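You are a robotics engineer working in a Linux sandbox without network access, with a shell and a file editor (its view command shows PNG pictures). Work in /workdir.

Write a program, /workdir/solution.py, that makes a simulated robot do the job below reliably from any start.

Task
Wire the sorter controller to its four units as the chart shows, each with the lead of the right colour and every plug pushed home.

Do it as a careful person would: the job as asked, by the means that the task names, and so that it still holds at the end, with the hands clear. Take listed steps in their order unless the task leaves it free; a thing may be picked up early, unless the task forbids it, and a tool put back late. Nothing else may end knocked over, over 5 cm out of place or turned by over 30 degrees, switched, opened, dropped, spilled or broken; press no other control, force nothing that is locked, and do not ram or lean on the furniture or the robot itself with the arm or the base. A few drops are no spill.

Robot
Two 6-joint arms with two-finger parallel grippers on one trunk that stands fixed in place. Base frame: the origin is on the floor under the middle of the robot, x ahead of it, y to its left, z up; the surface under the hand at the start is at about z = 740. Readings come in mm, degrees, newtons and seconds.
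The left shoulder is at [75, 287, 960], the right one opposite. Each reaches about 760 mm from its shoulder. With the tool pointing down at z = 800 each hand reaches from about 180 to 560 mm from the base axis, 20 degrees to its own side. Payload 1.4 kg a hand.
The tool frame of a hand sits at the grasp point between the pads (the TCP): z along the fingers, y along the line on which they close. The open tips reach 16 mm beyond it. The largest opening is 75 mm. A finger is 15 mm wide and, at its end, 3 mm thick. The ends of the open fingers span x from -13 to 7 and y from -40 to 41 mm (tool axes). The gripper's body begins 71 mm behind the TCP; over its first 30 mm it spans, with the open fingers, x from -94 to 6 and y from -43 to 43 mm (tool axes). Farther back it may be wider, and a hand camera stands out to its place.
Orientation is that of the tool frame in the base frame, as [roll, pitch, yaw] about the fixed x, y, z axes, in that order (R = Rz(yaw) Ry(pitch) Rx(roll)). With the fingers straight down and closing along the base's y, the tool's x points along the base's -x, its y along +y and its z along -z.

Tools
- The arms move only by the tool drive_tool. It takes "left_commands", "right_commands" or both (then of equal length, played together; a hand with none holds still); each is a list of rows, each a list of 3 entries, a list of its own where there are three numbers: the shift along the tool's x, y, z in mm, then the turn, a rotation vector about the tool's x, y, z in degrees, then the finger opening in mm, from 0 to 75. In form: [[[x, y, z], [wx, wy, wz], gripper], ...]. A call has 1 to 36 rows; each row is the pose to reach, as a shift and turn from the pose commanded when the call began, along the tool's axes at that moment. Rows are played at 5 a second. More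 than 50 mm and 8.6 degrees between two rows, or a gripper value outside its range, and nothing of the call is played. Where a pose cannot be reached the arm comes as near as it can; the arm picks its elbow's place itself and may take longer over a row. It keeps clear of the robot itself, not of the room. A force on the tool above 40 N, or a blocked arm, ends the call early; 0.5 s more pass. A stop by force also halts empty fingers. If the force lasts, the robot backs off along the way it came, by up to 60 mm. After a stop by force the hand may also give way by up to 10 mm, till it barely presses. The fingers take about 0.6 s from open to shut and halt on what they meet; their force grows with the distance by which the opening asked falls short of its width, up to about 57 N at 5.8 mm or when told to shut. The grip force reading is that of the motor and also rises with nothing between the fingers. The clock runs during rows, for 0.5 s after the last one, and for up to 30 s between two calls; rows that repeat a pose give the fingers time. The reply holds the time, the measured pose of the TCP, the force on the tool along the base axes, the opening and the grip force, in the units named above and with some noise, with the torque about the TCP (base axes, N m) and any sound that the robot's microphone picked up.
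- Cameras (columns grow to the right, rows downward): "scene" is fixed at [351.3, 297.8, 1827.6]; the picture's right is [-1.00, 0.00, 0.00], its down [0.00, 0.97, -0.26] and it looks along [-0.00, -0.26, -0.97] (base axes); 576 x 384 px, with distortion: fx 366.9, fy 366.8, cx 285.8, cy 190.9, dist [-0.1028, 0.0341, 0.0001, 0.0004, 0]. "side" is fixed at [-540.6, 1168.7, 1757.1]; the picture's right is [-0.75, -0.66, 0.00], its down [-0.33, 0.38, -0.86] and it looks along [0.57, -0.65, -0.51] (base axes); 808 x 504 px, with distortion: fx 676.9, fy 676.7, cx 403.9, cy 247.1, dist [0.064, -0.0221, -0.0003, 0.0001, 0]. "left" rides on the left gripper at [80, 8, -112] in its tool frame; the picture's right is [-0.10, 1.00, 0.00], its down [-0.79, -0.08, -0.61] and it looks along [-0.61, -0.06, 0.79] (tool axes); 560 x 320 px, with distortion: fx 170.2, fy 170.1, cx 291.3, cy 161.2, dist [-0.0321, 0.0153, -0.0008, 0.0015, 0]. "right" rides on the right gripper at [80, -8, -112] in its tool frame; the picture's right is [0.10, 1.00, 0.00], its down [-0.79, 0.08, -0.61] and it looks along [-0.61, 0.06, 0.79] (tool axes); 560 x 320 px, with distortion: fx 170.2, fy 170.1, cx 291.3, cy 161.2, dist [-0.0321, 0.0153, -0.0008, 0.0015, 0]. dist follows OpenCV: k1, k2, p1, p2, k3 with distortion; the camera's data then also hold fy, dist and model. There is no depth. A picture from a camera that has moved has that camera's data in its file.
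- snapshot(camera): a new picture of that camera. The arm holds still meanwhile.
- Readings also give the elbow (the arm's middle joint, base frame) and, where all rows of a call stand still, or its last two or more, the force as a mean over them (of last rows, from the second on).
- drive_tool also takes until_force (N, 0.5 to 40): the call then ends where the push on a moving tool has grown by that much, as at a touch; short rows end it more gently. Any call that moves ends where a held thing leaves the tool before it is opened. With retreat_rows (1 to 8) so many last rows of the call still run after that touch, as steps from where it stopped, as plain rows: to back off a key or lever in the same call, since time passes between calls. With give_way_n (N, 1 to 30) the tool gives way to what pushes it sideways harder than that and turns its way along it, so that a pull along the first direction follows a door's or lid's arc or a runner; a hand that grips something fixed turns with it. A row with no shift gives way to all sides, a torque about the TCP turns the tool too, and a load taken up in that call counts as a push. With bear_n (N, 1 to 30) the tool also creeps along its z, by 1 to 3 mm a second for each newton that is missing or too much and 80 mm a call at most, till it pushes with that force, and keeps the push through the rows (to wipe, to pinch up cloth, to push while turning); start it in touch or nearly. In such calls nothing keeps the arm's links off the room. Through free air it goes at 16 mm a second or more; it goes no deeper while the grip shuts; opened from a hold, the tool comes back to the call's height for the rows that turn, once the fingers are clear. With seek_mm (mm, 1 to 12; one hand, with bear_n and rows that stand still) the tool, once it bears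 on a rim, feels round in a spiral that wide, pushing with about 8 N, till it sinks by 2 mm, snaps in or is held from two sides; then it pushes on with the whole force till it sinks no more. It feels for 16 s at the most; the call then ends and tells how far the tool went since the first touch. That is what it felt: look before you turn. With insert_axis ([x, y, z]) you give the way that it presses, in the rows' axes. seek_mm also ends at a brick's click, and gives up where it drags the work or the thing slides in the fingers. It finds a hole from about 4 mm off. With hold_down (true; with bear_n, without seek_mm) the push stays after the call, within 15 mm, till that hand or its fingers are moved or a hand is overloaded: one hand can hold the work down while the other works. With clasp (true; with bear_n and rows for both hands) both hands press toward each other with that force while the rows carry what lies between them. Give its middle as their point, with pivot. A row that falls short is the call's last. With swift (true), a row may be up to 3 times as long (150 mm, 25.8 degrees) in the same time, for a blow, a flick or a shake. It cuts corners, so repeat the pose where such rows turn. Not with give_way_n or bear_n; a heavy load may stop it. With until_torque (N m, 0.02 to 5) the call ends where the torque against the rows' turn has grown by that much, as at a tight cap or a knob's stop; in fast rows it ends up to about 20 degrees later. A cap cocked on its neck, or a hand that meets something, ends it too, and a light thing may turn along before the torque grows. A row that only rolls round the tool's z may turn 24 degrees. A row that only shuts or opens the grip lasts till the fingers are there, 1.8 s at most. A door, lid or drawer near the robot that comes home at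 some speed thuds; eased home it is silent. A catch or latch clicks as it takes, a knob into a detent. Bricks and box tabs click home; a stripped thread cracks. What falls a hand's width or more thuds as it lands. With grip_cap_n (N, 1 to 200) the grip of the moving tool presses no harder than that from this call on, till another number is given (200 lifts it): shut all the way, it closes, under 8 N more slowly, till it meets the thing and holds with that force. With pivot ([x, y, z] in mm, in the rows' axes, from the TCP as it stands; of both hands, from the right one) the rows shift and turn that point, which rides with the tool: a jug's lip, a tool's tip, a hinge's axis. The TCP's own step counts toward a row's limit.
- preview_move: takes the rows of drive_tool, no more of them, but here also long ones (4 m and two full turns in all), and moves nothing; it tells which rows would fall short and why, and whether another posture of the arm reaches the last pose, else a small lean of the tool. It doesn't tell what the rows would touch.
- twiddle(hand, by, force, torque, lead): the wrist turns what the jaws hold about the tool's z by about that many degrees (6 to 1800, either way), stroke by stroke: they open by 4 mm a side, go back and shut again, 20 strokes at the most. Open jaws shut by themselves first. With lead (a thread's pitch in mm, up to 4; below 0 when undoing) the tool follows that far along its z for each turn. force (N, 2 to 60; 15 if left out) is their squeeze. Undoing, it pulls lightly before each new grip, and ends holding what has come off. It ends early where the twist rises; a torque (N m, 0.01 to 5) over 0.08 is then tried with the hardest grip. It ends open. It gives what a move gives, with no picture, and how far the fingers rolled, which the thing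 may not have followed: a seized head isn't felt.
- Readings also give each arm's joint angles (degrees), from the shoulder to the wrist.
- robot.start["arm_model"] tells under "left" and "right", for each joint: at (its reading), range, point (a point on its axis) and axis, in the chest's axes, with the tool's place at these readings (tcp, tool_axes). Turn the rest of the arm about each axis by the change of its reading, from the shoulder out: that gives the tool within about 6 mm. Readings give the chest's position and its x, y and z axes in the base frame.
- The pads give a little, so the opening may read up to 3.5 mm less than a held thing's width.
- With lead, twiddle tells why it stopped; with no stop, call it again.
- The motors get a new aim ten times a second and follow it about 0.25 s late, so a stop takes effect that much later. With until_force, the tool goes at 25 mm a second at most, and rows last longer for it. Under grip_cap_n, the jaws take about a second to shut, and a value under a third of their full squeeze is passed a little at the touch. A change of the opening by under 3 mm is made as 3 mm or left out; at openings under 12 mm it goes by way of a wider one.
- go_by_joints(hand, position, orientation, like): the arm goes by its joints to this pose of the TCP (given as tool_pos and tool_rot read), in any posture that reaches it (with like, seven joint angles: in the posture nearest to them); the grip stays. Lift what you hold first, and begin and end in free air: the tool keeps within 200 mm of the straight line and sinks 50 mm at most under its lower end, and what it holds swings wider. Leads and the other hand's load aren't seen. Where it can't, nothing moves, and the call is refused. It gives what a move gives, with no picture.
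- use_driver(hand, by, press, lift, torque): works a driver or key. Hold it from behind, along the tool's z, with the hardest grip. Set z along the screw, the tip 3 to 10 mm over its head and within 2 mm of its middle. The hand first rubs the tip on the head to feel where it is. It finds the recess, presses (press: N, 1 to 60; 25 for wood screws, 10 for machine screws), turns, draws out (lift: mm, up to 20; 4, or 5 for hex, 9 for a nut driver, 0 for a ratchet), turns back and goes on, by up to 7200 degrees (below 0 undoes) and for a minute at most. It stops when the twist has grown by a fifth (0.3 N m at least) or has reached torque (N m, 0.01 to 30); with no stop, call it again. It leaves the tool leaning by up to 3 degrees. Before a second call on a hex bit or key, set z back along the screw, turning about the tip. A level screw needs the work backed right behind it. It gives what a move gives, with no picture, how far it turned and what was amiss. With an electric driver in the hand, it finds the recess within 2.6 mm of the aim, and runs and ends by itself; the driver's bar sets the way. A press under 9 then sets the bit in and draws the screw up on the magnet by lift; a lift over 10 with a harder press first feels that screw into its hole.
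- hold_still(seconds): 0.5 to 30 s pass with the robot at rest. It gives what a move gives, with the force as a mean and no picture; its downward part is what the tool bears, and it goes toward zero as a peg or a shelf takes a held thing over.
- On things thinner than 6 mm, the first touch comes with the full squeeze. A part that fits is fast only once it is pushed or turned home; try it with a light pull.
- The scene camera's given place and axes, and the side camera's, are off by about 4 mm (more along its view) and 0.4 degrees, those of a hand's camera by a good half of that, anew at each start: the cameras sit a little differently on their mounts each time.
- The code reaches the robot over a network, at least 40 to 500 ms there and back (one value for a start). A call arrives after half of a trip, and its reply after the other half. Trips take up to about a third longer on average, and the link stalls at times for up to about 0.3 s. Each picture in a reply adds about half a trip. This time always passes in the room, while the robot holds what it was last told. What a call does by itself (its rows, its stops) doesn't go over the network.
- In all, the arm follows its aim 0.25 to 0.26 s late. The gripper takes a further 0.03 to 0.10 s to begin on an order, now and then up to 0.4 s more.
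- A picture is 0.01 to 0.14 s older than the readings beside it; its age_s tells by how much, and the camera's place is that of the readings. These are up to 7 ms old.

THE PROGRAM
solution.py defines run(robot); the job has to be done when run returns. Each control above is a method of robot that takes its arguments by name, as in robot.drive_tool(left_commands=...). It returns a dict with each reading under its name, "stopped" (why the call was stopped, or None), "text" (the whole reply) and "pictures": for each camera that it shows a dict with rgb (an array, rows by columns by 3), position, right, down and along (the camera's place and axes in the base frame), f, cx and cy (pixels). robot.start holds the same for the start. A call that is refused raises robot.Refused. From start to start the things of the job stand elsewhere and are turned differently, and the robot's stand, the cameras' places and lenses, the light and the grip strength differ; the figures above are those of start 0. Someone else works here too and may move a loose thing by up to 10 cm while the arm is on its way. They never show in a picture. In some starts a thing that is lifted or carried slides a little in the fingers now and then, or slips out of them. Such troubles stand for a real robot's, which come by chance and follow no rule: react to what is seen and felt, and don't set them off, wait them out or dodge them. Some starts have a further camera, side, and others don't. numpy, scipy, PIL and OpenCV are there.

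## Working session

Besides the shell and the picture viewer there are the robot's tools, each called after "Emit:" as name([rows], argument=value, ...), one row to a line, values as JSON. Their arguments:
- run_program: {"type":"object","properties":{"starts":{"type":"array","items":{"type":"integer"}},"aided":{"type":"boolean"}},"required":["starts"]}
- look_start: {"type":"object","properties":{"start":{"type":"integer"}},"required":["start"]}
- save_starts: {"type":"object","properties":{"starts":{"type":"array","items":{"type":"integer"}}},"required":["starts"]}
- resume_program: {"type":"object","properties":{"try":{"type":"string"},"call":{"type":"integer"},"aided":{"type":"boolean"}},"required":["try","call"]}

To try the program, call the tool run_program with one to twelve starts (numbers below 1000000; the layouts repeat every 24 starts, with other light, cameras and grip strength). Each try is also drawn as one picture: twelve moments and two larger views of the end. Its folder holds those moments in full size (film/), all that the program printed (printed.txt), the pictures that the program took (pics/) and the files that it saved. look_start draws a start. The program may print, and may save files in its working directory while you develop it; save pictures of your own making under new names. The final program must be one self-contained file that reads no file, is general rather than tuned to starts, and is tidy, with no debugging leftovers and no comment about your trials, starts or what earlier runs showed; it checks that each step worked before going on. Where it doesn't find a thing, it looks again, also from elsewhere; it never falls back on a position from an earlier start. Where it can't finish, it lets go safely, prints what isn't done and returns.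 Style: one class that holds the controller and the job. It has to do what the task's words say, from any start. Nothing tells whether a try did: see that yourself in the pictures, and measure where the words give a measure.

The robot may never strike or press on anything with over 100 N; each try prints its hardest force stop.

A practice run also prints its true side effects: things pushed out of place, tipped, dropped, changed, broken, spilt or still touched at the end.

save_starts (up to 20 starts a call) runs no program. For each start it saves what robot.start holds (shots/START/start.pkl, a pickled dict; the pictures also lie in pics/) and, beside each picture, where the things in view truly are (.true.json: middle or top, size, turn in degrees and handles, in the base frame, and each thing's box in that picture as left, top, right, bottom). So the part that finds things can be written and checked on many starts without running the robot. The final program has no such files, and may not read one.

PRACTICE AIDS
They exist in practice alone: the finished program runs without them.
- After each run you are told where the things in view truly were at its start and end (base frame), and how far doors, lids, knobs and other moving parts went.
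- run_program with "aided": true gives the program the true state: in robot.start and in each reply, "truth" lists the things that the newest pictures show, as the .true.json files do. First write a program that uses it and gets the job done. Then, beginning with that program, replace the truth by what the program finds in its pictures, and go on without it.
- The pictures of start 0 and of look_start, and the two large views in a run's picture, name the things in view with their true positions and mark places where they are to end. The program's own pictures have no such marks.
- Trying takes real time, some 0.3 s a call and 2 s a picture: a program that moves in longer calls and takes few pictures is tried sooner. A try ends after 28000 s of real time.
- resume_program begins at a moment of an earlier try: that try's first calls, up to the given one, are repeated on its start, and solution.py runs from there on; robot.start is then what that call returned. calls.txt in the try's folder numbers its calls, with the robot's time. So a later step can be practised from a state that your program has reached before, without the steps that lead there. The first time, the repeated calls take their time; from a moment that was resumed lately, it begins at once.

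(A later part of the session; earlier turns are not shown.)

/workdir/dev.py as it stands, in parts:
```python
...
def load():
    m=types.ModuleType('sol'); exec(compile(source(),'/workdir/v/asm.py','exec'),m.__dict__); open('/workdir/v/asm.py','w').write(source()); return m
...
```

```bash
cd /workdir && ls -la . src v runs | head -120 && wc -l src/*.py && cat src/00_head.py src/10_geo.py src/20_arm.py
```

```text
.:
total 84
drwxr-xr-x  8 agent agent 4096 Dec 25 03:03 .
drwxr-xr-x 22 root  root  4096 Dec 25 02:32 ..
-rw-r--r--  1 agent agent 1743 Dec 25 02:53 base.py
-rw-r--r--  1 agent agent 2232 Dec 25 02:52 cal0.py
-rw-r--r--  1 agent agent 1695 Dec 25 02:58 cal_arm.py
-rw-r--r--  1 agent agent 7689 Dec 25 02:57 cal_box.py
-rw-r--r--  1 agent agent 1082 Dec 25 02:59 cal_plug.py
-rw-r--r--  1 agent agent  913 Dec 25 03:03 dev.py
-rw-r--r--  1 agent agent 1045 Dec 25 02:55 geo.py
-rw-r--r--  1 agent agent 1765 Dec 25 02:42 kin.py
-rw-r--r--  1 agent agent 1406 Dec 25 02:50 lay.py
-rw-r--r--  1 agent agent 1026 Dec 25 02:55 montage.py
drwxr-xr-x  2 agent agent 4096 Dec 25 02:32 pics
drwxr-xr-x  7 agent agent 4096 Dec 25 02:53 runs
drwxr-xr-x 26 agent agent 4096 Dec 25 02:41 shots
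-rw-r--r--  1 agent agent 2635 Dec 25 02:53 solution.py
drwxr-xr-x  2 agent agent 4096 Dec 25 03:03 src
drwxr-xr-x  3 agent agent 4096 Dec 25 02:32 start0
-rw-r--r--  1 agent agent  404 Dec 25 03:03 t_row.py
drwxr-xr-x  2 agent agent 4096 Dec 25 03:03 v

runs:
total 28
drwxr-xr-x 7 agent agent 4096 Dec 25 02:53 .
drwxr-xr-x 8 agent agent 4096 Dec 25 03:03 ..
drwxr-xr-x 3 agent agent 4096 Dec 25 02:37 002_start1
drwxr-xr-x 4 agent agent 4096 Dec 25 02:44 004_start0
drwxr-xr-x 4 agent agent 4096 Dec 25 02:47 005_start8
drwxr-xr-x 4 agent agent 4096 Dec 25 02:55 006_start10
drwxr-xr-x 4 agent agent 4096 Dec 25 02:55 006_start3

src:
total 48
drwxr-xr-x 2 agent agent  4096 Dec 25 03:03 .
drwxr-xr-x 8 agent agent  4096 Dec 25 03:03 ..
-rw-r--r-- 1 agent agent  2375 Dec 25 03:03 00_head.py
-rw-r--r-- 1 agent agent  2427 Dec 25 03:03 10_geo.py
-rw-r--r-- 1 agent agent  4552 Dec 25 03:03 20_arm.py
-rw-r--r-- 1 agent agent  2748 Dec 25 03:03 30_motion.py
-rw-r--r-- 1 agent agent 16456 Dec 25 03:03 40_view.py

v:
total 186352
drwxr-xr-x 2 agent agent      4096 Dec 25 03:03 .
drwxr-xr-x 8 agent agent      4096 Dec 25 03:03 ..
-rw-r--r-- 1 agent agent 172182879 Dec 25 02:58 V.pkl
-rw-r--r-- 1 agent agent   1658304 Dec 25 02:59 a.png
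-rw-r--r-- 1 agent agent     28558 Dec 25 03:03 asm.py
-rw-r--r-- 1 agent agent   2714400 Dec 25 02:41 b.png
-rw-r--r-- 1 agent agent   2804322 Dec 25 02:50 lay0.png
-rw-r--r-- 1 agent agent   2924104 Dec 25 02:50 lay1.png
-rw-r--r-- 1 agent agent   2134332 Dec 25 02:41 scene0.png
-rw-r--r-- 1 agent agent   2052812 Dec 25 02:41 scene1.png
-rw-r--r-- 1 agent agent   2133844 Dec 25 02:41 scene2.png
-rw-r--r-- 1 agent agent   2163193 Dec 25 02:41 scene3.png
   53 src/00_head.py
   58 src/10_geo.py
   87 src/20_arm.py
   53 src/30_motion.py
  277 src/40_view.py
  528 total
"""Wires the sorter controller to its four units as the wiring chart shows.

Units are millimetres and degrees; poses are 4 x 4 matrices. The world is the frame of
the row of boxes: its origin lies on the bench under the middle of the controller's
front, x points into the boxes, y to the left and z up. The arms' readings are several
degrees off, so every hand picture is matched to the row and corrects them.
"""
from types import SimpleNamespace

import cv2
import numpy as np
from scipy.linalg import expm
from scipy.spatial.transform import Rotation


class SorterWiring:
    """The controller of both arms and the wiring job."""

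    HANDS = ("left", "right")
    CHART = {"white": ("A", "BELT"), "yellow": ("B", "SENSOR"),
             "blue": ("C", "COUNTER"), "red": ("D", "GATES")}
    BENCH_Z = 740.0

    # Boxes: middle along the row, width, depth, height, colour.
    BOXES = ((290.0, 75.6, 57.6, 73.4, "black"), (185.0, 75.6, 57.6, 73.4, "orange"),
             (0.0, 215.8, 65.5, 77.4, "grey"), (-185.0, 75.6, 57.6, 73.4, "green"),
             (-290.0, 75.6, 57.6, 73.4, "blue"))
    SOCKETS = {"SENSOR": 290.0, "GATES": 185.0, "A": 75.0, "B": 25.0,
               "C": -25.0, "D": -75.0, "BELT": -185.0, "COUNTER": -290.0}
    SOCKET_Z = 37.8
    HUES = {"red": (2, 13), "orange": (24, 11), "yellow": (47, 14),
            "green": (140, 35), "blue": (220, 22)}

    # A plug's frame lies in the middle of its body's front, with x along its pin.
    BODY = np.array([28.0, 16.0, 14.0])
    PIN = {"white": 10.0, "red": 10.0, "yellow": 13.0, "blue": 13.0}
    ROUND = ("white", "red")

    # Corners of a finger in the tool frame, y counted from its pad.
    FINGER = np.array([(7, 0, 16), (7, 2.5, 16), (-6, 0, 15), (-6, 2.5, 15), (6, 7, -11),
                       (6, 24, -48), (6, 24, -66), (6, 0, -66), (-46, 0, -27),
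                       (-46, 8, -27), (-80, 0, -66), (-80, 24, -66)], float)
    FINGER_OUTLINE = (((7.0, 2.3, 14.0), (6.5, 6.6, -10.0)), ((6.0, 8.0, -13.0), (6.0, 22.0, -44.0)),
                      ((-8.0, 0.0, 13.0), (-44.0, 0.0, -25.0)), ((7.0, 0.6, 16.0), (7.0, 1.4, 16.0)))
    FINGERTIP = np.array([7.0, 0.0, 16.0])
    TILT = 38.0

    def __init__(self, robot):
        self.robot = robot
        self.reading = robot.start
        self.row = np.eye(4)
        self.arms = {hand: self.new_arm(hand) for hand in self.HANDS}

    # ------------------------------------------------------------------ geometry

    @staticmethod
    def pose(position=(0, 0, 0), yaw=0.0, pitch=0.0, roll=0.0):
        """A pose from a position and angles; a positive pitch raises the x axis."""
        matrix = np.eye(4)
        matrix[:3, :3] = Rotation.from_euler("xyz", [roll, -pitch, yaw], degrees=True).as_matrix()
        matrix[:3, 3] = position
        return matrix

    @staticmethod
    def angles(pose):
        """Yaw, pitch and roll of a pose."""
        roll, pitch, yaw = Rotation.from_matrix(pose[:3, :3]).as_euler("xyz", degrees=True)
        return np.array([yaw, -pitch, roll])

    @staticmethod
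    def apply(pose, points):
        return np.asarray(points, float) @ pose[:3, :3].T + pose[:3, 3]

    @staticmethod
    def screw(twist):
        """The motion of a twist: three turns in radians, then three shifts."""
        a, b, c, x, y, z = twist
        return expm(np.array([[0, -c, b, x], [c, 0, -a, y], [-b, a, 0, z], [0, 0, 0, 0]], float))

    @staticmethod
    def unit(vectors):
        return vectors / (np.linalg.norm(vectors, axis=-1, keepdims=True) + 1e-9)

    @staticmethod
    def grid(*axes):
        return np.stack(np.meshgrid(*axes, indexing="ij"), -1).reshape(-1, len(axes))

    def hand_pose(self, tip, yaw=0.0, tilt=None, roll=0.0):
        """The tool pose that has the fingertips at a point, leaning forward by the tilt."""
        level = self.pose(tip, yaw, 0, roll)
        lean = self.pose(pitch=self.TILT if tilt is None else tilt)
        return level @ lean @ np.diag([-1.0, 1, -1, 1]) @ self.pose(-self.FINGERTIP)

    def row_solids(self):
        return [(np.array([0, y - width / 2, 0]), np.array([depth, y + width / 2, height]))
                for y, width, depth, height, _ in self.BOXES]

    def body_solid(self):
        return self.BODY * [-1, -0.5, -0.5], self.BODY * [0, 0.5, 0.5]

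    @staticmethod
    def behind(solids, eye, points, inset=2.0):
        """Which points are hidden from the eye by any of the solids."""
        sight = eye - points + 1e-9
        hidden = np.zeros(len(points), bool)
        for low, high in solids:
            one, other = (low + inset - points) / sight, (high - inset - points) / sight
            enter, leave = np.minimum(one, other).max(1), np.maximum(one, other).min(1)
            hidden |= (enter < leave) & (leave > 0) & (enter < 1)
        return hidden

    # ------------------------------------------------------------------ arm model

    def new_arm(self, hand):
        """An arm's geometry and the estimate of how far its readings are off.

        The error's terms are six joint offsets, the sag of two joints, a shift of
        the arm's foot, and a turn and a shift that hold near the last picture only.
        """
        model = self.robot.start["arm_model"][hand]
        chest = np.array(self.robot.start["chest position"], float)
        joints = [i for i, (low, high) in enumerate(model["range"]) if high > low]
        home = np.eye(4)
        home[:3, :3] = Rotation.from_matrix(np.array(model["tool_axes"]).T).as_matrix()
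        home[:3, 3] = chest + model["tcp"]
        spread = np.r_[np.radians([1.0, 2, 2, 3, 3, 3, 1.5, 1]), 10, 10, 3, np.zeros(6)]
        return SimpleNamespace(
            joints=joints, home=home, at=np.array(model["at"])[joints],
            limits=np.array(model["range"])[joints], points=np.array(model["point"])[joints] + chest,
            axes=self.unit(np.array(model["axis"])[joints]), error=np.zeros(17),
            doubt=np.diag(spread ** 2), last_seen=np.zeros(3), mount=np.zeros(3),
            commanded=self.read_pose(hand), opening=min(75.0, self.reading[hand + "_width"]))

    def read_pose(self, hand):
        """The tool's pose in the base frame as the motors read it."""
        roll, pitch, yaw = self.reading[hand + "_tool_rot"]
        return self.pose(self.reading[hand + "_tool_pos"], yaw, -pitch, roll)

    def read_joints(self, hand):
        return np.array(self.reading[hand + "_joint angles"], float)[self.arms[hand].joints]

    def chain(self, hand, joints):
        """Tool pose, joint axes and points on them, in the base frame."""
        arm = self.arms[hand]
        turns = Rotation.from_rotvec(arm.axes * (joints - arm.at)[:, None], degrees=True).as_matrix()
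        moved, axes, points = np.eye(4), [], []
        for axis, point, turn in zip(arm.axes, arm.points, turns):
            axes.append(moved[:3, :3] @ axis)
            points.append(self.apply(moved, point))
            step = np.eye(4)
            step[:3, :3], step[:3, 3] = turn, point - turn @ point
            moved = moved @ step
        return moved @ arm.home, np.array(axes), np.array(points)

    def solve_joints(self, hand, target):
        """Joint angles for a base-frame tool pose, and by how much they miss it."""
        limits = self.arms[hand].limits
        joints = np.array([0.0, 30, 110, 0, 90, 0])
        for _ in range(25):
            tool, axes, points = self.chain(hand, joints)
            turn = Rotation.from_matrix(target[:3, :3] @ tool[:3, :3].T).as_rotvec()
            miss = np.r_[200 * turn, target[:3, 3] - tool[:3, 3]]
            if np.linalg.norm(miss) < 0.1:
                break
            slope = np.c_[200 * axes, np.cross(axes, tool[:3, 3] - points)].T
            step = np.degrees(np.linalg.solve(slope.T @ slope + 50 * np.eye(6), slope.T @ miss))
            step /= max(1.0, np.abs(step).max() / 25)
            joints = np.clip(joints + step, limits[:, 0], limits[:, 1])
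        return joints, np.linalg.norm(miss)

    def error_terms(self, hand, joints):
        """The world twist that each term of the arm's error causes."""
        tool, axes, points = self.chain(hand, joints)
        to_world = np.linalg.inv(self.row)
        axes, points = axes @ to_world[:3, :3].T, self.apply(to_world, points)
        tcp = self.apply(to_world, tool[:3, 3])
        offsets = np.c_[axes, np.cross(points, axes)]
        load = np.sum(np.cross(points[4] - points, [0, 0, -1]) * axes, 1) / 400
        shifts = np.c_[np.zeros((3, 3)), np.eye(3)]
        turns = np.c_[np.eye(3), np.cross(tcp, np.eye(3))]
        return np.vstack([offsets, (offsets * load[:, None])[1:3], shifts, turns, shifts]).T

    def correction(self, hand, joints):
        """What turns a base-frame pose as read into the true pose in the world."""
        twist = self.error_terms(hand, joints) @ self.arms[hand].error
        return self.screw(twist) @ np.linalg.inv(self.row)

    def tool(self, hand):
        """The true pose of the tool."""
        return self.correction(hand, self.read_joints(hand)) @ self.read_pose(hand)

    def as_read(self, hand, target):
        """The pose that the motors read when the tool truly has the target pose."""
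        aim = self.row @ target
        for _ in range(2):
            aim = np.linalg.inv(self.correction(hand, self.solve_joints(hand, aim)[0])) @ target
        return aim
```

```bash
cd /workdir && cat src/30_motion.py src/40_view.py && cat dev.py base.py geo.py montage.py
```

```text
    # ------------------------------------------------------------------ motion

    def rows_through(self, hand, aims, step):
        """Base-frame poses, one for each row, from the commanded pose through the aims."""
        poses = [self.arms[hand].commanded]
        for aim in aims:
            start = poses[-1]
            shift = aim[:3, 3] - start[:3, 3]
            turn = Rotation.from_matrix(start[:3, :3].T @ aim[:3, :3]).as_rotvec(degrees=True)
            count = int(max(1, np.ceil(np.linalg.norm(shift) / step),
                            np.ceil(np.linalg.norm(turn) / min(7.0, step / 3 + 1))))
            for share in np.arange(1, count + 1) / count:
                between = start.copy()
                between[:3, :3] = start[:3, :3] @ Rotation.from_rotvec(share * turn, degrees=True).as_matrix()
                between[:3, 3] += share * shift
                poses.append(between)
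        return poses[1:]

    def play(self, hand, poses, **options):
        """Drives through base-frame poses; tells whether nothing stopped the arm."""
        arm = self.arms[hand]
        for first in range(0, len(poses), 36):
            part = poses[first:first + 36]
            steps = [np.linalg.inv(arm.commanded) @ pose for pose in part]
            rows = [[step[:3, 3].tolist(), Rotation.from_matrix(step[:3, :3]).as_rotvec(degrees=True).tolist(),
                     float(arm.opening)] for step in steps]
            self.reading = self.robot.drive_tool(**{hand + "_commands": rows}, **options)
            arm.commanded = part[-1]
            if self.reading["stopped"] or "bear_n" in options:
                arm.commanded = self.read_pose(hand)
                return not self.reading["stopped"]
        return True

    def move(self, hand, *targets, step=25.0, **options):
        """Takes the tool through world poses along straight lines."""
        poses = self.rows_through(hand, [self.as_read(hand, target) for target in targets], step)
        return self.play(hand, poses + poses[-1:], **options)

    def nudge(self, hand, target, step=6.0, **options):
        """Moves on by what the tool still lacks to a world pose, so that friction cancels."""
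        now, aim = self.read_pose(hand), self.as_read(hand, target)
        goal = self.arms[hand].commanded.copy()
        goal[:3, :3] = aim[:3, :3] @ now[:3, :3].T @ goal[:3, :3]
        goal[:3, 3] += aim[:3, 3] - now[:3, 3]
        poses = self.rows_through(hand, [goal], step)
        return self.play(hand, poses + poses[-1:], **options)

    def set_fingers(self, hand, opening, **options):
        arm = self.arms[hand]
        arm.opening = opening
        self.play(hand, [arm.commanded] * 3, **options)
        return self.reading[hand + "_width"]

    # ------------------------------------------------------------------ pictures

    def take(self, camera):
        """A new picture; its pose is the camera's in the base frame as given."""
        picture = self.robot.snapshot(camera=camera)["pictures"][camera]
        pose = np.eye(4)
        axes = np.array([picture["right"], picture["down"], picture["along"]], float).T
        pose[:3, :3], pose[:3, 3] = Rotation.from_matrix(axes).as_matrix(), picture["position"]
        rgb = np.asarray(picture["rgb"], np.float32) / 255
        return SimpleNamespace(
            pose=pose, rgb=rgb, tone=cv2.GaussianBlur(np.sqrt(rgb), (0, 0), 0.5),
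            focus=np.array([picture["f"], picture.get("fy", picture["f"])]),
            centre=np.array([picture["cx"], picture["cy"]]),
            dist=np.array(picture.get("dist", np.zeros(5)), float),
            free=np.ones(rgb.shape[:2], np.float32), colours={})

    @staticmethod
    def project(view, points):
        """Pixels of points in the camera's frame; those far out of view go to -1000."""
        depth = np.maximum(points[..., 2], 1e-3)
        x, y = points[..., 0] / depth, points[..., 1] / depth
        k1, k2, p1, p2, k3 = view.dist
        r = np.minimum(x * x + y * y, 1e3)
        scale = 1 + r * (k1 + r * (k2 + r * k3))
        bent = np.stack([x * scale + 2 * p1 * x * y + p2 * (r + 2 * x * x),
                         y * scale + p1 * (r + 2 * y * y) + 2 * p2 * x * y], -1)
        seen = (points[..., 2] > 5) & (r < 2.5 * np.sum((view.centre / view.focus) ** 2))
        return np.where(seen[..., None], bent * view.focus + view.centre, -1000.0)

    def pixels(self, view, points):
        return self.project(view, self.apply(np.linalg.inv(view.pose), points))

    def on_plane(self, view, pixels, height):
        """Where the rays through pixels meet a level plane, and how far away that is."""
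        matrix = np.array([[view.focus[0], 0, view.centre[0]], [0, view.focus[1], view.centre[1]], [0, 0, 1]])
        flat = cv2.undistortPoints(np.float32(pixels).reshape(-1, 1, 2), matrix, view.dist).reshape(-1, 2)
        rays = np.c_[flat, np.ones(len(flat))] @ view.pose[:3, :3].T
        depth = (height - view.pose[2, 3]) / np.minimum(rays[:, 2], -0.02)
        return view.pose[:3, 3] + rays * depth[:, None], depth

    @staticmethod
    def sample(image, pixels, method=cv2.INTER_LINEAR):
        """The image's values at a list or a table of pixels; zero outside."""
        table = np.float32(pixels if pixels.ndim == 3 else pixels[:, None])
        if not table.size:
            return np.zeros(pixels.shape[:-1] + image.shape[2:], np.float32)
        values = cv2.remap(image, table[..., 0], table[..., 1], method)
        return values if pixels.ndim == 3 else values[:, 0]

    @staticmethod
    def paint(image, pixels, value):
        """Fills the convex hull of the pixels."""
        pixels = pixels[pixels[:, 0] > -999]
        if len(pixels) > 2:
            cv2.fillConvexPoly(image, cv2.convexHull(np.int32(np.round(pixels * 8))), value, cv2.LINE_8, 3)

    def paint_solid(self, view, image, solid, value):
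        self.paint(image, self.pixels(view, self.grid(*np.linspace(*solid, 5).T)), value)

    def sort_colours(self, view, bench):
        """Maps of how well each pixel fits each colour, given the bench's pixels."""
        plain = np.median(view.rgb[bench], axis=0)
        balanced = cv2.GaussianBlur(view.rgb / plain, (0, 0), 0.6).astype(np.float32)
        hue, saturation, value = cv2.split(cv2.cvtColor(balanced, cv2.COLOR_RGB2HSV))
        vivid = np.clip((saturation - 0.25) / 0.2, 0, 1) * np.clip((value - 0.08) / 0.1, 0, 1)
        for name, (middle, width) in self.HUES.items():
            view.colours[name] = vivid * np.clip((width - np.abs((hue - middle + 180) % 360 - 180)) / 4, 0, 1)
        grey = balanced.mean(2)
        pale = np.clip((0.25 - saturation) / 0.1, 0, 1)
        ground = np.where(bench & (pale > 0.5) & (grey > 0.45), grey, 1.0)
        ground = cv2.medianBlur(np.uint8(np.clip(ground * 120, 0, 255)), 61).astype(np.float32) / 120
        view.colours["white"] = pale * np.clip((grey / ground - 1.06) / 0.12, 0, 1)
        view.colours["black"] = (1 - vivid) * np.clip((0.55 - value) / 0.2, 0, 1)
        view.colours["grey"] = (1 - vivid) * np.clip((0.95 - value) / 0.15, 0, 1)

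    # ------------------------------------------------------------------ fitting outlines

    def solid_edges(self, solid, radius, eye, spacing):
        """Points, directions and weights along the visible edges of a rounded box."""
        low, high = solid[0] + radius, solid[1] - radius
        found = []
        for axis, one, other in ((0, 1, 2), (1, 0, 2), (2, 0, 1)):
            count = max(3, int((high[axis] - low[axis]) / spacing))
            share, side_a, side_b = self.grid((np.arange(count) + 1) / (count + 1), (-1, 1), (-1, 1)).T
            along, face_a, face_b = np.eye(3)[axis], np.outer(side_a, np.eye(3)[one]), np.outer(side_b, np.eye(3)[other])
            points = (low + high) / 2 + (high - low) / 2 * (face_a + face_b + np.outer(2 * share - 1, along))
            sight = self.unit(eye - points)
            facing = np.sort([np.sum(sight * face_a, 1), np.sum(sight * face_b, 1)], axis=0)
            rim = self.unit(np.cross(sight, along))
            rim *= np.sign(np.sum(rim * (face_a + face_b), 1))[:, None]
            outline = facing[0] < 0.04
            points += radius * np.where(outline[:, None], rim, self.unit(face_a + face_b))
            shown = (facing[1] > 0.1) & (outline | (facing[0] > 0.15))
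            found.append(np.c_[points, np.tile(along, (len(points), 1)), np.where(outline, 1.0, 0.4)][shown])
        return np.vstack(found)

    def row_edges(self, eye, reach):
        solids = self.row_solids()
        edges = np.vstack([self.solid_edges(solid, 3.2, eye, 6.0) for solid in solids])
        if reach < 2.6:
            turn = np.arange(8) * np.pi / 4
            ring = np.c_[0 * turn, 2.7 * np.cos(turn), 2.7 * np.sin(turn), 0 * turn, -np.sin(turn), np.cos(turn)]
            slot = [(0, y, z, 0, 1, 0) for y in (-3.7, 0, 3.7) for z in (-4, 4)]
            slot += [(0, y, z, 0, 0, 1) for y in (-6.1, 6.1) for z in (-2, 0, 2)]
            for colour, names in self.CHART.items():
                shape = ring if colour in self.ROUND else np.array(slot)
                for name in names:
                    placed = shape + (0, self.SOCKETS[name], self.SOCKET_Z, 0, 0, 0)
                    edges = np.vstack([edges, np.c_[placed, np.ones(len(shape))]])
        return edges[~self.behind(solids, eye, edges[:, :3])]

    def plug_edges(self, eye, reach):
        return self.solid_edges(self.body_solid(), 1.2, eye, 1.5)

    def find_edges(self, view, pixels, normals, reach):
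        """Offset and strength of the best edge along each pixel's normal."""
        offsets = np.arange(-reach - 1, reach + 1.01, 0.25)
        line = pixels[:, None] + offsets[:, None] * normals[:, None]
        aside = normals[:, None, ::-1] * (-1, 1)
        profile = sum(self.sample(view.tone, line + k * aside, cv2.INTER_CUBIC) for k in (-1, 0, 1)) / 3
        slope, offsets = np.linalg.norm(profile[:, 4:] - profile[:, :-4], axis=2), offsets[3:-3]
        before, middle, after = slope[:, :-2], slope[:, 1:-1], slope[:, 2:]
        merit = np.where((middle >= after) & (middle > before), middle * np.exp(-0.7 * (offsets / reach) ** 2), 0)
        best = np.arange(len(merit)), merit.argmax(1)
        bend = np.minimum(before[best] - 2 * middle[best] + after[best], -1e-9)
        fine = np.clip(0.125 * (before[best] - after[best]) / bend, -0.25, 0.25)
        return offsets[best[1]] + fine, np.where(merit[best] > 0, middle[best], 0)

    def fit(self, view, edges_of, placed, prior, reaches, free=None):
        """Refines a thing's pose in the camera's frame until its edges match the picture.

        The prior is the covariance of a twist in the thing's own frame. The result holds
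        that twist, the new pose, the information gained and the share of edges that agree.
        """
        free = view.free if free is None else free
        twist, gained, agree, count = np.zeros(6), np.zeros((6, 6)), 0.0, 0
        stiffness = np.linalg.inv(prior)
        for reach in reaches:
            pose = placed @ self.screw(twist)
            edges = edges_of(np.linalg.inv(pose)[:3, 3], reach)
            pixels = self.project(view, self.apply(pose, edges[:, :3]))
            shown = self.sample(free, pixels) > 0.99
            edges, pixels, count = edges[shown], pixels[shown], int(shown.sum())
            if count < 6:
                break
            points = edges[:, :3]
            along = self.unit(self.project(view, self.apply(pose, points + 0.1 * edges[:, 3:6])) - pixels)
            normals = along[:, ::-1] * (-1, 1)
            offsets, strength = self.find_edges(view, pixels, normals, reach)
            weights = edges[:, 6] * np.clip((strength - 0.015) / 0.06, 0, 1)
            motions = [1e-4 * np.cross(axis, points) for axis in np.eye(3)] + list(1e-4 * np.eye(3))
            slope = np.stack([np.sum((self.project(view, self.apply(pose, points + motion)) - pixels) * normals, 1)
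                              for motion in motions], 1) / 1e-4
            step = np.zeros(6)
            for _ in range(8):
                trust = weights / (1 + ((slope @ step - offsets) / (reach / 4)) ** 2) / (reach / 2) ** 2
                gained = slope.T @ (slope * trust[:, None])
                step = np.linalg.solve(gained + stiffness, slope.T @ (trust * offsets) - stiffness @ twist)
            twist = twist + step
            close = (np.abs(slope @ step - offsets) < 0.7) & (strength > 0.025)
            agree = np.sum(close * edges[:, 6]) / np.sum(edges[:, 6])
        return SimpleNamespace(twist=twist, pose=placed @ self.screw(twist), gained=gained, agree=agree, count=count)

    # ------------------------------------------------------------------ finding the row

    def row_scores(self, view, candidates):
        """How well the boxes' colours are met for each camera pose among the candidates."""
        eye, solids = np.mean([pose[:3, 3] for pose in candidates], axis=0), self.row_solids()
        inverse = np.linalg.inv(np.array(candidates))
        scores = np.zeros(len(candidates))
        for (low, high), box in zip(solids, self.BOXES):
            share = self.grid(*[np.linspace(0, 1, 4)] * 3)
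            points = low + (high - low) * share[np.any((share == 0) | (share == 1), axis=1)]
            points = points[~self.behind(solids, eye, points)]
            pixels = self.project(view, points @ inverse[:, :3, :3].transpose(0, 2, 1) + inverse[:, None, :3, 3])
            match = np.where(view.free > 0, view.colours[box[4]], 0.4).astype(np.float32)
            weight = 1.0 if box[4] in self.HUES else 0.4
            if len(points):
                scores += weight * self.sample(cv2.GaussianBlur(match, (0, 0), 1.0), pixels).mean(1)
        return scores

    def find_row(self, camera):
        """Places the row of boxes in the base frame from a fixed camera's picture."""
        view = self.take(camera)
        bench = np.zeros(view.free.shape, np.uint8)
        self.paint_solid(view, bench, (np.array([380, -450, self.BENCH_Z]), np.array([650, 450, self.BENCH_Z])), 1)
        self.sort_colours(view, bench > 0)
        best = np.array([500.0, 0, 0])
        for span, step in (((160, 240, 12), (10, 10, 4)), ((12, 12, 3), (3, 3, 1))):
            options = best + self.grid(*[np.arange(-a, a + 0.1, b) for a, b in zip(span, step)])
            scores = self.row_scores(view, [np.linalg.inv(self.pose((x, y, self.BENCH_Z), yaw)) @ view.pose
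                                            for x, y, yaw in options])
            best = options[scores.argmax()]
        row = self.pose((best[0], best[1], self.BENCH_Z), best[2])
        prior = np.diag([1e-4, 1e-4, 0.02, 6, 6, 0.01]) ** 2
        found = self.fit(view, self.row_edges, np.linalg.inv(view.pose) @ row, prior, (3, 3, 3))
        return view.pose @ found.pose, scores.max()

    def finger_edges(self, width):
        edges = []
        for side in (1, -1):
            for ends in self.FINGER_OUTLINE:
                ends = (np.array(ends) + (0, width / 2, 0)) * (1, side, 1)
                edges += [np.r_[point, self.unit(ends[1] - ends[0]), 1.0] for point in np.linspace(*ends, 8)]
        return np.array(edges)

    def hand_view(self, hand):
        """A hand camera's picture with its place on the tool and the gripper masked out."""
        view = self.take(hand)
        view.on_tool = self.pose(self.arms[hand].mount) @ np.linalg.inv(self.read_pose(hand)) @ view.pose
        view.pose = self.tool(hand) @ view.on_tool
        to_camera = np.linalg.inv(view.on_tool)
        half = self.reading[hand + "_width"] / 2
        parts = [(self.FINGER + (0, half, 0)) * (1, side, 1) for side in (1, -1)]
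        parts.append(self.grid((-90, 10), (-50, 50), (-130, -100, -58)))
        for part in parts:
            self.paint(view.free, self.project(view, self.apply(to_camera, part)), 0.0)
        view.unblocked = view.free.copy()
        view.free = cv2.erode(view.free, np.ones((7, 7)), borderValue=0.0)
        return view

    def calibrate_mount(self, hand):
        """Finds from the fingers' outline how the camera sits on the hand."""
        view = self.hand_view(hand)
        edges = self.finger_edges(self.reading[hand + "_width"])
        prior = np.diag([1e-4, 1e-4, 1e-4, 2, 2, 2]) ** 2
        found = self.fit(view, lambda eye, reach: edges, np.linalg.inv(view.on_tool), prior,
                         (7, 5, 3, 2, 1.5), np.ones_like(view.free))
        if found.agree > 0.5:
            self.arms[hand].mount = self.arms[hand].mount - found.twist[3:]
        return found.agree > 0.5

    def bench_mask(self, view):
        bench = np.zeros(view.free.shape, np.uint8)
        for y in range(-600, 600, 50):
            self.paint_solid(view, bench, (np.array([-200, y, 0]), np.array([90, y + 50, 0])), 1)
        for solid in self.row_solids():
            self.paint_solid(view, bench, solid, 0)
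        return (bench > 0) & (view.free > 0)

    def look(self, hand):
        """A hand picture, matched to the row; the match also corrects the arm's readings."""
        arm, view = self.arms[hand], self.hand_view(hand)
        self.sort_colours(view, self.bench_mask(view))
        tcp = self.tool(hand)[:3, 3]
        kept = np.exp(-np.linalg.norm(tcp - arm.last_seen) / 100 - 0.05)
        fading = np.r_[np.ones(11), np.full(6, kept)]
        fresh = np.r_[np.zeros(11), np.radians([0.35] * 3), [1.0] * 3] ** 2 * (1 - kept ** 2)
        arm.error, arm.last_seen = arm.error * fading, tcp
        arm.doubt = arm.doubt * np.outer(fading, fading) + np.diag(fresh)
        terms = self.error_terms(hand, self.read_joints(hand))
        prior = terms @ arm.doubt @ terms.T
        guess = self.tool(hand) @ view.on_tool
        found = self.fit(view, self.row_edges, np.linalg.inv(guess), prior, (6, 4, 3, 2, 1.5))
        if found.agree < 0.6:
            found = max(found, self.search_row(view, guess, tcp, prior), key=lambda fit: fit.agree)
        view.placed = found.agree > 0.5 and found.count > 40
        if view.placed:
            gain = arm.doubt @ terms.T @ np.linalg.inv(prior)
            left = np.linalg.inv(np.linalg.inv(prior) + found.gained)
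            arm.doubt = arm.doubt - gain @ (prior - left) @ gain.T
            for _ in range(3):
                gap = np.linalg.inv(self.tool(hand) @ view.on_tool @ found.pose)
                arm.error = arm.error + gain @ np.r_[Rotation.from_matrix(gap[:3, :3]).as_rotvec(), gap[:3, 3]]
        view.pose, view.match = self.tool(hand) @ view.on_tool, found
        return view

    def search_row(self, view, guess, tcp, prior):
        """Matches the row from scratch by trying turns of the hand about its wrist."""
        wrist = (guess[:3, 3] + tcp) / 2 + (0, 0, 60)
        turns = self.grid(*[np.arange(-8, 8.1, 1.0)] * 3)
        candidates = [self.pose(wrist, *turn) @ self.pose(-wrist) @ guess for turn in turns]
        best = candidates[self.row_scores(view, candidates).argmax()]
        swing = np.c_[np.eye(3), np.cross(wrist, np.eye(3))].T
        loose = prior + swing @ swing.T * 0.03 ** 2 + np.diag([0, 0, 0, 5, 5, 5]) ** 2
        return self.fit(view, self.row_edges, np.linalg.inv(best), loose, (8, 6, 4, 3, 2, 1.5))

"""offline helpers: assemble the class, replay saved pictures"""
import glob, pickle, types, numpy as np, cv2, os
np.set_printoptions(precision=2,suppress=True,linewidth=200)
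def source(parts=None):
    return ''.join(open(f).read() for f in sorted(glob.glob('/workdir/src/*.py')))
def load():
    m=types.ModuleType('sol'); exec(compile(source(),'/workdir/v/asm.py','exec'),m.__dict__); open('/workdir/v/asm.py','w').write(source()); return m
class Fake:
    def __init__(s,start): s.start=start; s.next=None
    def snapshot(s,camera): return s.next
def draw(J,view,edges,pose,im,k,col=(0,255,0)):
    e=edges(np.linalg.inv(pose)[:3,3],1.5); uv=J.project(view,J.apply(pose,e[:,:3]))
    for a in uv:
        if a[0]>-999: cv2.circle(im,tuple(np.int32(((a+.5)*k-.5)*8)),7,col,-1,cv2.LINE_AA,3)
def big(view,k): return cv2.resize(np.uint8(255*view.rgb[...,::-1]**.8),None,fx=k,fy=k,interpolation=cv2.INTER_CUBIC)
import numpy as np, pickle, cv2, time
from scipy.spatial.transform import Rotation as Rot
np.set_printoptions(precision=1,suppress=True,linewidth=200)
def ori(yaw,tilt):
    return Rot.from_euler('z',yaw,degrees=True).as_matrix()@Rot.from_euler('y',-tilt,degrees=True).as_matrix()@np.diag([-1.,1,-1])
class Bot:
    def __init__(s,robot):
        s.r=robot; s.last=robot.start; s.n=0
        s.cmd={h:s.pose(h) for h in ('left','right')}
        s.grip={h:s.last[h+'_width'] for h in ('left','right')}
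        s.grip={h:min(75,v) for h,v in s.grip.items()}
    def pose(s,h):
        return np.array(s.last[h+'_tool_pos'],float), Rot.from_euler('xyz',s.last[h+'_tool_rot'],degrees=True).as_matrix()
    def show(s,h,tag=''):
        l=s.last; p,R=s.pose(h); cp,cR=s.cmd[h]
        print(tag,h,'t',l['t'],'p',p,'p-cmd',p-cp,'rot-cmd',Rot.from_matrix(R@cR.T).as_rotvec(degrees=True),'F',l[h+'_wrist_force'],'w',l[h+'_width'],l[h+'_grasp_force'],'stop',l['stopped'])
    def move(s,h,p,R,g=None,step=30,dstep=6,hold=1,**kw):
        cp,cR=s.cmd[h]; g=s.grip[h] if g is None else g
        d=cR.T@(np.array(p,float)-cp); w=Rot.from_matrix(cR.T@R).as_rotvec(degrees=True)
        n=int(max(1,np.ceil(np.linalg.norm(d)/step),np.ceil(np.linalg.norm(w)/dstep)))
        rows=[[list(d*k/n),list(w*k/n),g] for k in range(1,n+1)]
        rows+= [rows[-1]]*hold
        s.last=s.r.drive_tool(**{h+'_commands':rows},**kw); s.cmd[h]=(np.array(p,float),R); s.grip[h]=g
        s.show(h); return s.last
    def snap(s,cam,tag=None):
        o=s.r.snapshot(camera=cam); s.n+=1; o['read']={k:v for k,v in s.last.items() if k not in('pictures','truth','text')}; o['cmd']=dict(s.cmd)
        pickle.dump(o,open(f'snap_{s.n:03d}_{cam}.pkl','wb'))
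        return o
import numpy as np, cv2, glob, pickle, json
from scipy.spatial.transform import Rotation as Rot
from scipy.optimize import least_squares
np.set_printoptions(precision=2,suppress=True,linewidth=200)
def snap(run,n):
    r=f'{run:03d}_*' if isinstance(run,int) else run
    return pickle.load(open(glob.glob(f'runs/{r}/snap_{n:03d}*.pkl')[0],'rb'))
def pic(run,n):
    return list(snap(run,n)['pictures'].values())[0]
def camRt(p):
    R=np.array([p['right'],p['down'],p['along']]).T; u,_,v=np.linalg.svd(R); return u@v, np.array(p['position'],float)
def proj(p,R,t,X):
    c=(np.asarray(X,float)-t)@R; x=c[...,0]/c[...,2]; y=c[...,1]/c[...,2]; k1,k2,p1,p2,k3=p['dist']; r=x*x+y*y
    s=1+r*(k1+r*(k2+r*k3))
    return np.stack([p['f']*(x*s+2*p1*x*y+p2*(r+2*x*x))+p['cx'], p['fy']*(y*s+p1*(r+2*y*y)+2*p2*x*y)+p['cy']],-1)
def ray(p,R,uv):
    K=np.array([[p['f'],0,p['cx']],[0,p['fy'],p['cy']],[0,0,1]])
    xy=cv2.undistortPoints(np.asarray(uv,float).reshape(-1,1,2),K,np.array(p['dist'])).reshape(-1,2)
    return np.c_[xy,np.ones(len(xy))]@R.T
import cv2, numpy as np, sys, os
def mont(ims, cols):
    h=max(i.shape[0] for i in ims); w=max(i.shape[1] for i in ims)
    rows=(len(ims)+cols-1)//cols
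    M=np.zeros((rows*h,cols*w,3),np.uint8)
    for k,i in enumerate(ims):
        M[k//cols*h:k//cols*h+i.shape[0],k%cols*w:k%cols*w+i.shape[1]]=i
    return M
if __name__=='__main__':
    for b in range(2):
        ims=[]
        for s in range(b*6,b*6+6):
            im=cv2.imread(f'shots/{s}/pics/000_scene.png'); cv2.putText(im,str(s),(5,20),0,0.7,(0,0,255),2); ims.append(im)
        cv2.imwrite(f'v/scene{b}.png',mont(ims,3))
import glob,pickle
def L(run,n,flip=True):
    r=f'{run:03d}_*' if isinstance(run,int) else run; f=glob.glob(f'runs/{r}/snap_{n:03d}*.pkl')[0]
    c,p=list(pickle.load(open(f,'rb'))['pictures'].items())[0]
    im=p['rgb'][...,::-1]
    return (im[::-1,::-1] if c in('left','right') and flip else im).copy()
def Z(im,k,g=1.0): return cv2.resize(np.clip(255*(im/255.)**g,0,255).astype(np.uint8),None,fx=k,fy=k,interpolation=cv2.INTER_CUBIC)
```

View /workdir/start0/pics/000_side.png

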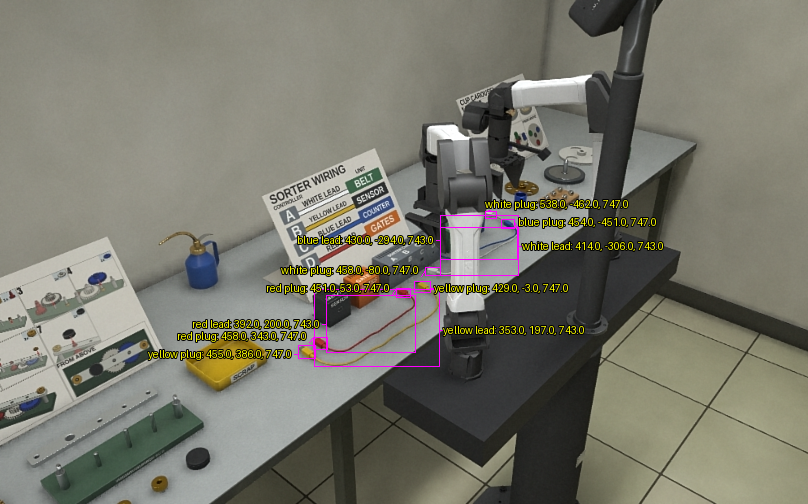

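```bash
cd /workdir && cat t_row.py lay.py && cat solution.py | tail -25 && python3 -c "
import json
d=json.load(open('shots/0/pics/000_scene.true.json'))
print(json.dumps(d)[:3000])
"; ls runs/006_start3 | head -60
```

```text
from dev import *
import time
m=load()
for s in range(24):
    st=pickle.load(open(f'shots/{s}/start.pkl','rb')); r=Fake(st); J=m.SorterWiring(r); r.next=st; o=[]
    t=time.time()
    for c in('scene','side'):
        row,sc=J.find_row(c); o+=[row[:3,3],J.angles(row)[:1],round(sc,2)]
    for h in J.HANDS:
        ok=J.calibrate_mount(h); o+=[ok,J.arms[h].mount]
    print(s,*o,round(time.time()-t,1))
from geo import *
from montage import mont
def top(p,z,xr=(200,760),yr=(-620,620),k=0.6):
    R,t=camRt(p)
    xs=np.arange(xr[1],xr[0],-1/k); ys=np.arange(yr[1],yr[0],-1/k)
    X=np.stack(np.broadcast_arrays(xs[:,None],ys[None,:],z),-1)
    uv=proj(p,R,t,X).astype(np.float32)
    return cv2.remap(p['rgb'][...,::-1].copy(),uv[...,0],uv[...,1],cv2.INTER_CUBIC)
def truth(s):
    th={}
    for f in glob.glob(f'shots/{s}/pics/*.true.json'):
        for t in json.load(open(f))['things']: th[(t['name'],tuple(t['centre']))]=t
    return list(th.values())
if __name__=='__main__':
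  for b in range(2):
    ims=[]
    for s in range(12*b,12*b+12):
        st=pickle.load(open(f'shots/{s}/start.pkl','rb'))
        c='scene' if s not in(6,18) else 'side'
        im=top(st['pictures'][c],810.,k=.5)
        for x in range(300,701,100): cv2.line(im,(0,int((760-x)*.5)),(8,int((760-x)*.5)),(0,0,255))
        for t in truth(s):
            if 'plug' in t['name']:
                c=np.array(t['centre'][:2]); a=np.radians(t['yaw']+90); d=np.array([np.cos(a),np.sin(a)]); n=np.array([-d[1],d[0]])
                q=np.array([c+d*i*20+n*j*8 for i,j in[(1,1),(1,-1),(-1,-1),(-1,1)]])
                cv2.polylines(im,[np.int32(np.c_[620-q[:,1],760-q[:,0]]*.5*8)],True,(255,0,255),1,cv2.LINE_AA,3)
        cv2.putText(im,str(s),(15,20),0,0.7,(0,0,255),2); ims.append(im)
    cv2.imwrite(f'v/lay{b}.png',mont(ims,3))
        print(tag,h,'t',l['t'],'p',p,'p-cmd',p-cp,'rot-cmd',Rot.from_matrix(R@cR.T).as_rotvec(degrees=True),'F',l[h+'_wrist_force'],'w',l[h+'_width'],l[h+'_grasp_force'],'stop',l['stopped'])
    def move(s,h,p,R,g=None,step=30,dstep=6,hold=1,**kw):
        cp,cR=s.cmd[h]; g=s.grip[h] if g is None else g
        d=cR.T@(np.array(p,float)-cp); w=Rot.from_matrix(cR.T@R).as_rotvec(degrees=True)
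        n=int(max(1,np.ceil(np.linalg.norm(d)/step),np.ceil(np.linalg.norm(w)/dstep)))
        rows=[[list(d*k/n),list(w*k/n),g] for k in range(1,n+1)]
        rows+= [rows[-1]]*hold
        s.last=s.r.drive_tool(**{h+'_commands':rows},**kw); s.cmd[h]=(np.array(p,float),R); s.grip[h]=g
        s.show(h); return s.last
    def snap(s,cam,tag=None):
        o=s.r.snapshot(camera=cam); s.n+=1; o['read']={k:v for k,v in s.last.items() if k not in('pictures','truth','text')}; o['cmd']=dict(s.cmd)
        pickle.dump(o,open(f'snap_{s.n:03d}_{cam}.pkl','wb'))
        return o
def run(robot):
    b=Bot(robot)
    b.move('left',[330,250,1000],ori(0,30)); b.move('right',[330,-250,1000],ori(0,30))
    for h,sg in (('left',1),('right',-1)):
        for g in (75,50,30,16,0):
            b.move(h,[420,sg*250,1080],ori(0,60),g=g,hold=4); b.snap(h)
        b.move(h,[330,sg*250,950],ori(0,38),g=16)
    b.snap('scene'); b.snap('side')
    for h,sg in (('left',1),('right',-1)):
        for p,yaw,tilt in [((330,250,880),0,38),((400,380,830),-10,38),((430,290,800),0,38),((430,190,800),0,38),((400,150,780),0,38),((430,150,780),0,38),((400,150,780),0,38),((400,150,800),0,38),((430,70,800),0,38),((430,-20,800),0,38),((430,-70,800),0,38),((350,0,800),0,38),((350,0,800),20*sg,38),((350,0,800),-20*sg,38),((350,100,860),0,20)]:
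            b.move(h,np.array(p)*[1,sg,1],ori(yaw*(sg if abs(yaw)==10 else 1),tilt)); b.snap(h)
        b.move(h,[330,sg*300,950],ori(0,38),g=16)
{"time_s": 0.0, "things": [{"name": "yellow lead", "centre": [353.0, 197.0, 743.0], "corners": [[401.0, -2.0, 747.0], [426.0, 388.0, 747.0], [369.0, 367.0, 742.0], [350.0, 23.0, 742.0]], "top_z": 747.0, "box": [261, 185, 294, 319]}, {"name": "yellow plug", "centre": [455.0, 386.0, 747.0], "size": [16.0, 14.0, 41.0], "yaw": -94.0, "tilt": 90, "foot_top_z": [740.0, 754.0], "box": [243, 314, 261, 321]}, {"name": "yellow plug", "centre": [429.0, -3.0, 747.0], "size": [16.0, 14.0, 41.0], "yaw": -94.0, "tilt": 90, "foot_top_z": [740.0, 754.0], "box": [255, 182, 271, 188]}, {"name": "red lead", "centre": [392.0, 200.0, 743.0], "corners": [[395.0, 65.0, 744.0], [424.0, 54.0, 747.0], [431.0, 344.0, 747.0], [398.0, 330.0, 743.0]], "top_z": 747.0, "box": [259, 203, 277, 303]}, {"name": "red plug", "centre": [458.0, 343.0, 747.0], "size": [16.0, 14.0, 38.0], "yaw": -91.0, "tilt": 90, "foot_top_z": [740.0, 754.0], "box": [243, 299, 259, 305]}, {"name": "red plug", "centre": [451.0, 53.0, 747.0], "size": [16.0, 14.0, 38.0], "yaw": -91.0, "tilt": 90, "foot_top_z": [740.0, 754.0], "box": [248, 200, 263, 207]}, {"name": "white lead", "centre": [414.0, -306.0, 743.0], "corners": [[414.0, -446.0, 742.0], [511.0, -467.0, 747.0], [431.0, -86.0, 747.0], [415.0, -97.0, 745.0]], "top_z": 747.0, "box": [240, 54, 275, 161]}, {"name": "white plug", "centre": [458.0, -80.0, 747.0], "size": [16.0, 14.0, 38.0], "yaw": -78.0, "tilt": 90, "foot_top_z": [740.0, 754.0], "box": [247, 158, 262, 165]}, {"name": "white plug", "centre": [538.0, -462.0, 747.0], "size": [16.0, 14.0, 38.0], "yaw": -78.0, "tilt": 90, "foot_top_z": [740.0, 754.0], "box": [227, 53, 241, 60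]}, {"name": "blue lead", "centre": [430.0, -294.0, 743.0], "corners": [[427.0, -443.0, 747.0], [502.0, -163.0, 747.0], [467.0, -168.0, 743.0], [401.0, -426.0, 744.0]], "top_z": 747.0, "box": [244, 89, 269, 138]}, {"name": "blue plug", "centre": [530.0, -171.0, 747.0], "size": [16.0, 14.0, 41.0], "yaw": -105.0, "tilt": 90, "foot_top_z": [740.0, 754.0]}, {"name": "blue plug", "centre": [454.0, -451.0, 747.0], "size": [16.0, 14.0, 41.0], "yaw": -105.0, "tilt": 90, "foot_top_z": [740.0, 754.0], "box": [251, 57, 262, 63]}]}
calls.txt
film
film.png
pics
printed.txt
snap_001_left.pkl
snap_002_left.pkl
snap_003_left.pkl
snap_004_left.pkl
snap_005_left.pkl
snap_006_right.pkl
snap_007_right.pkl
snap_008_right.pkl
snap_009_right.pkl
snap_010_right.pkl
snap_011_scene.pkl
snap_012_side.pkl
snap_013_left.pkl
snap_014_left.pkl
snap_015_left.pkl
snap_016_left.pkl
snap_017_left.pkl
snap_018_left.pkl
snap_019_left.pkl
snap_020_left.pkl
snap_021_left.pkl
snap_022_left.pkl
snap_023_left.pkl
snap_024_left.pkl
snap_025_left.pkl
snap_026_left.pkl
snap_027_left.pkl
snap_028_right.pkl
snap_029_right.pkl
snap_030_right.pkl
snap_031_right.pkl
snap_032_right.pkl
snap_033_right.pkl
snap_034_right.pkl
snap_035_right.pkl
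snap_036_right.pkl
snap_037_right.pkl
snap_038_right.pkl
snap_039_right.pkl
snap_040_right.pkl
snap_041_right.pkl
snap_042_right.pkl
solution.py
```

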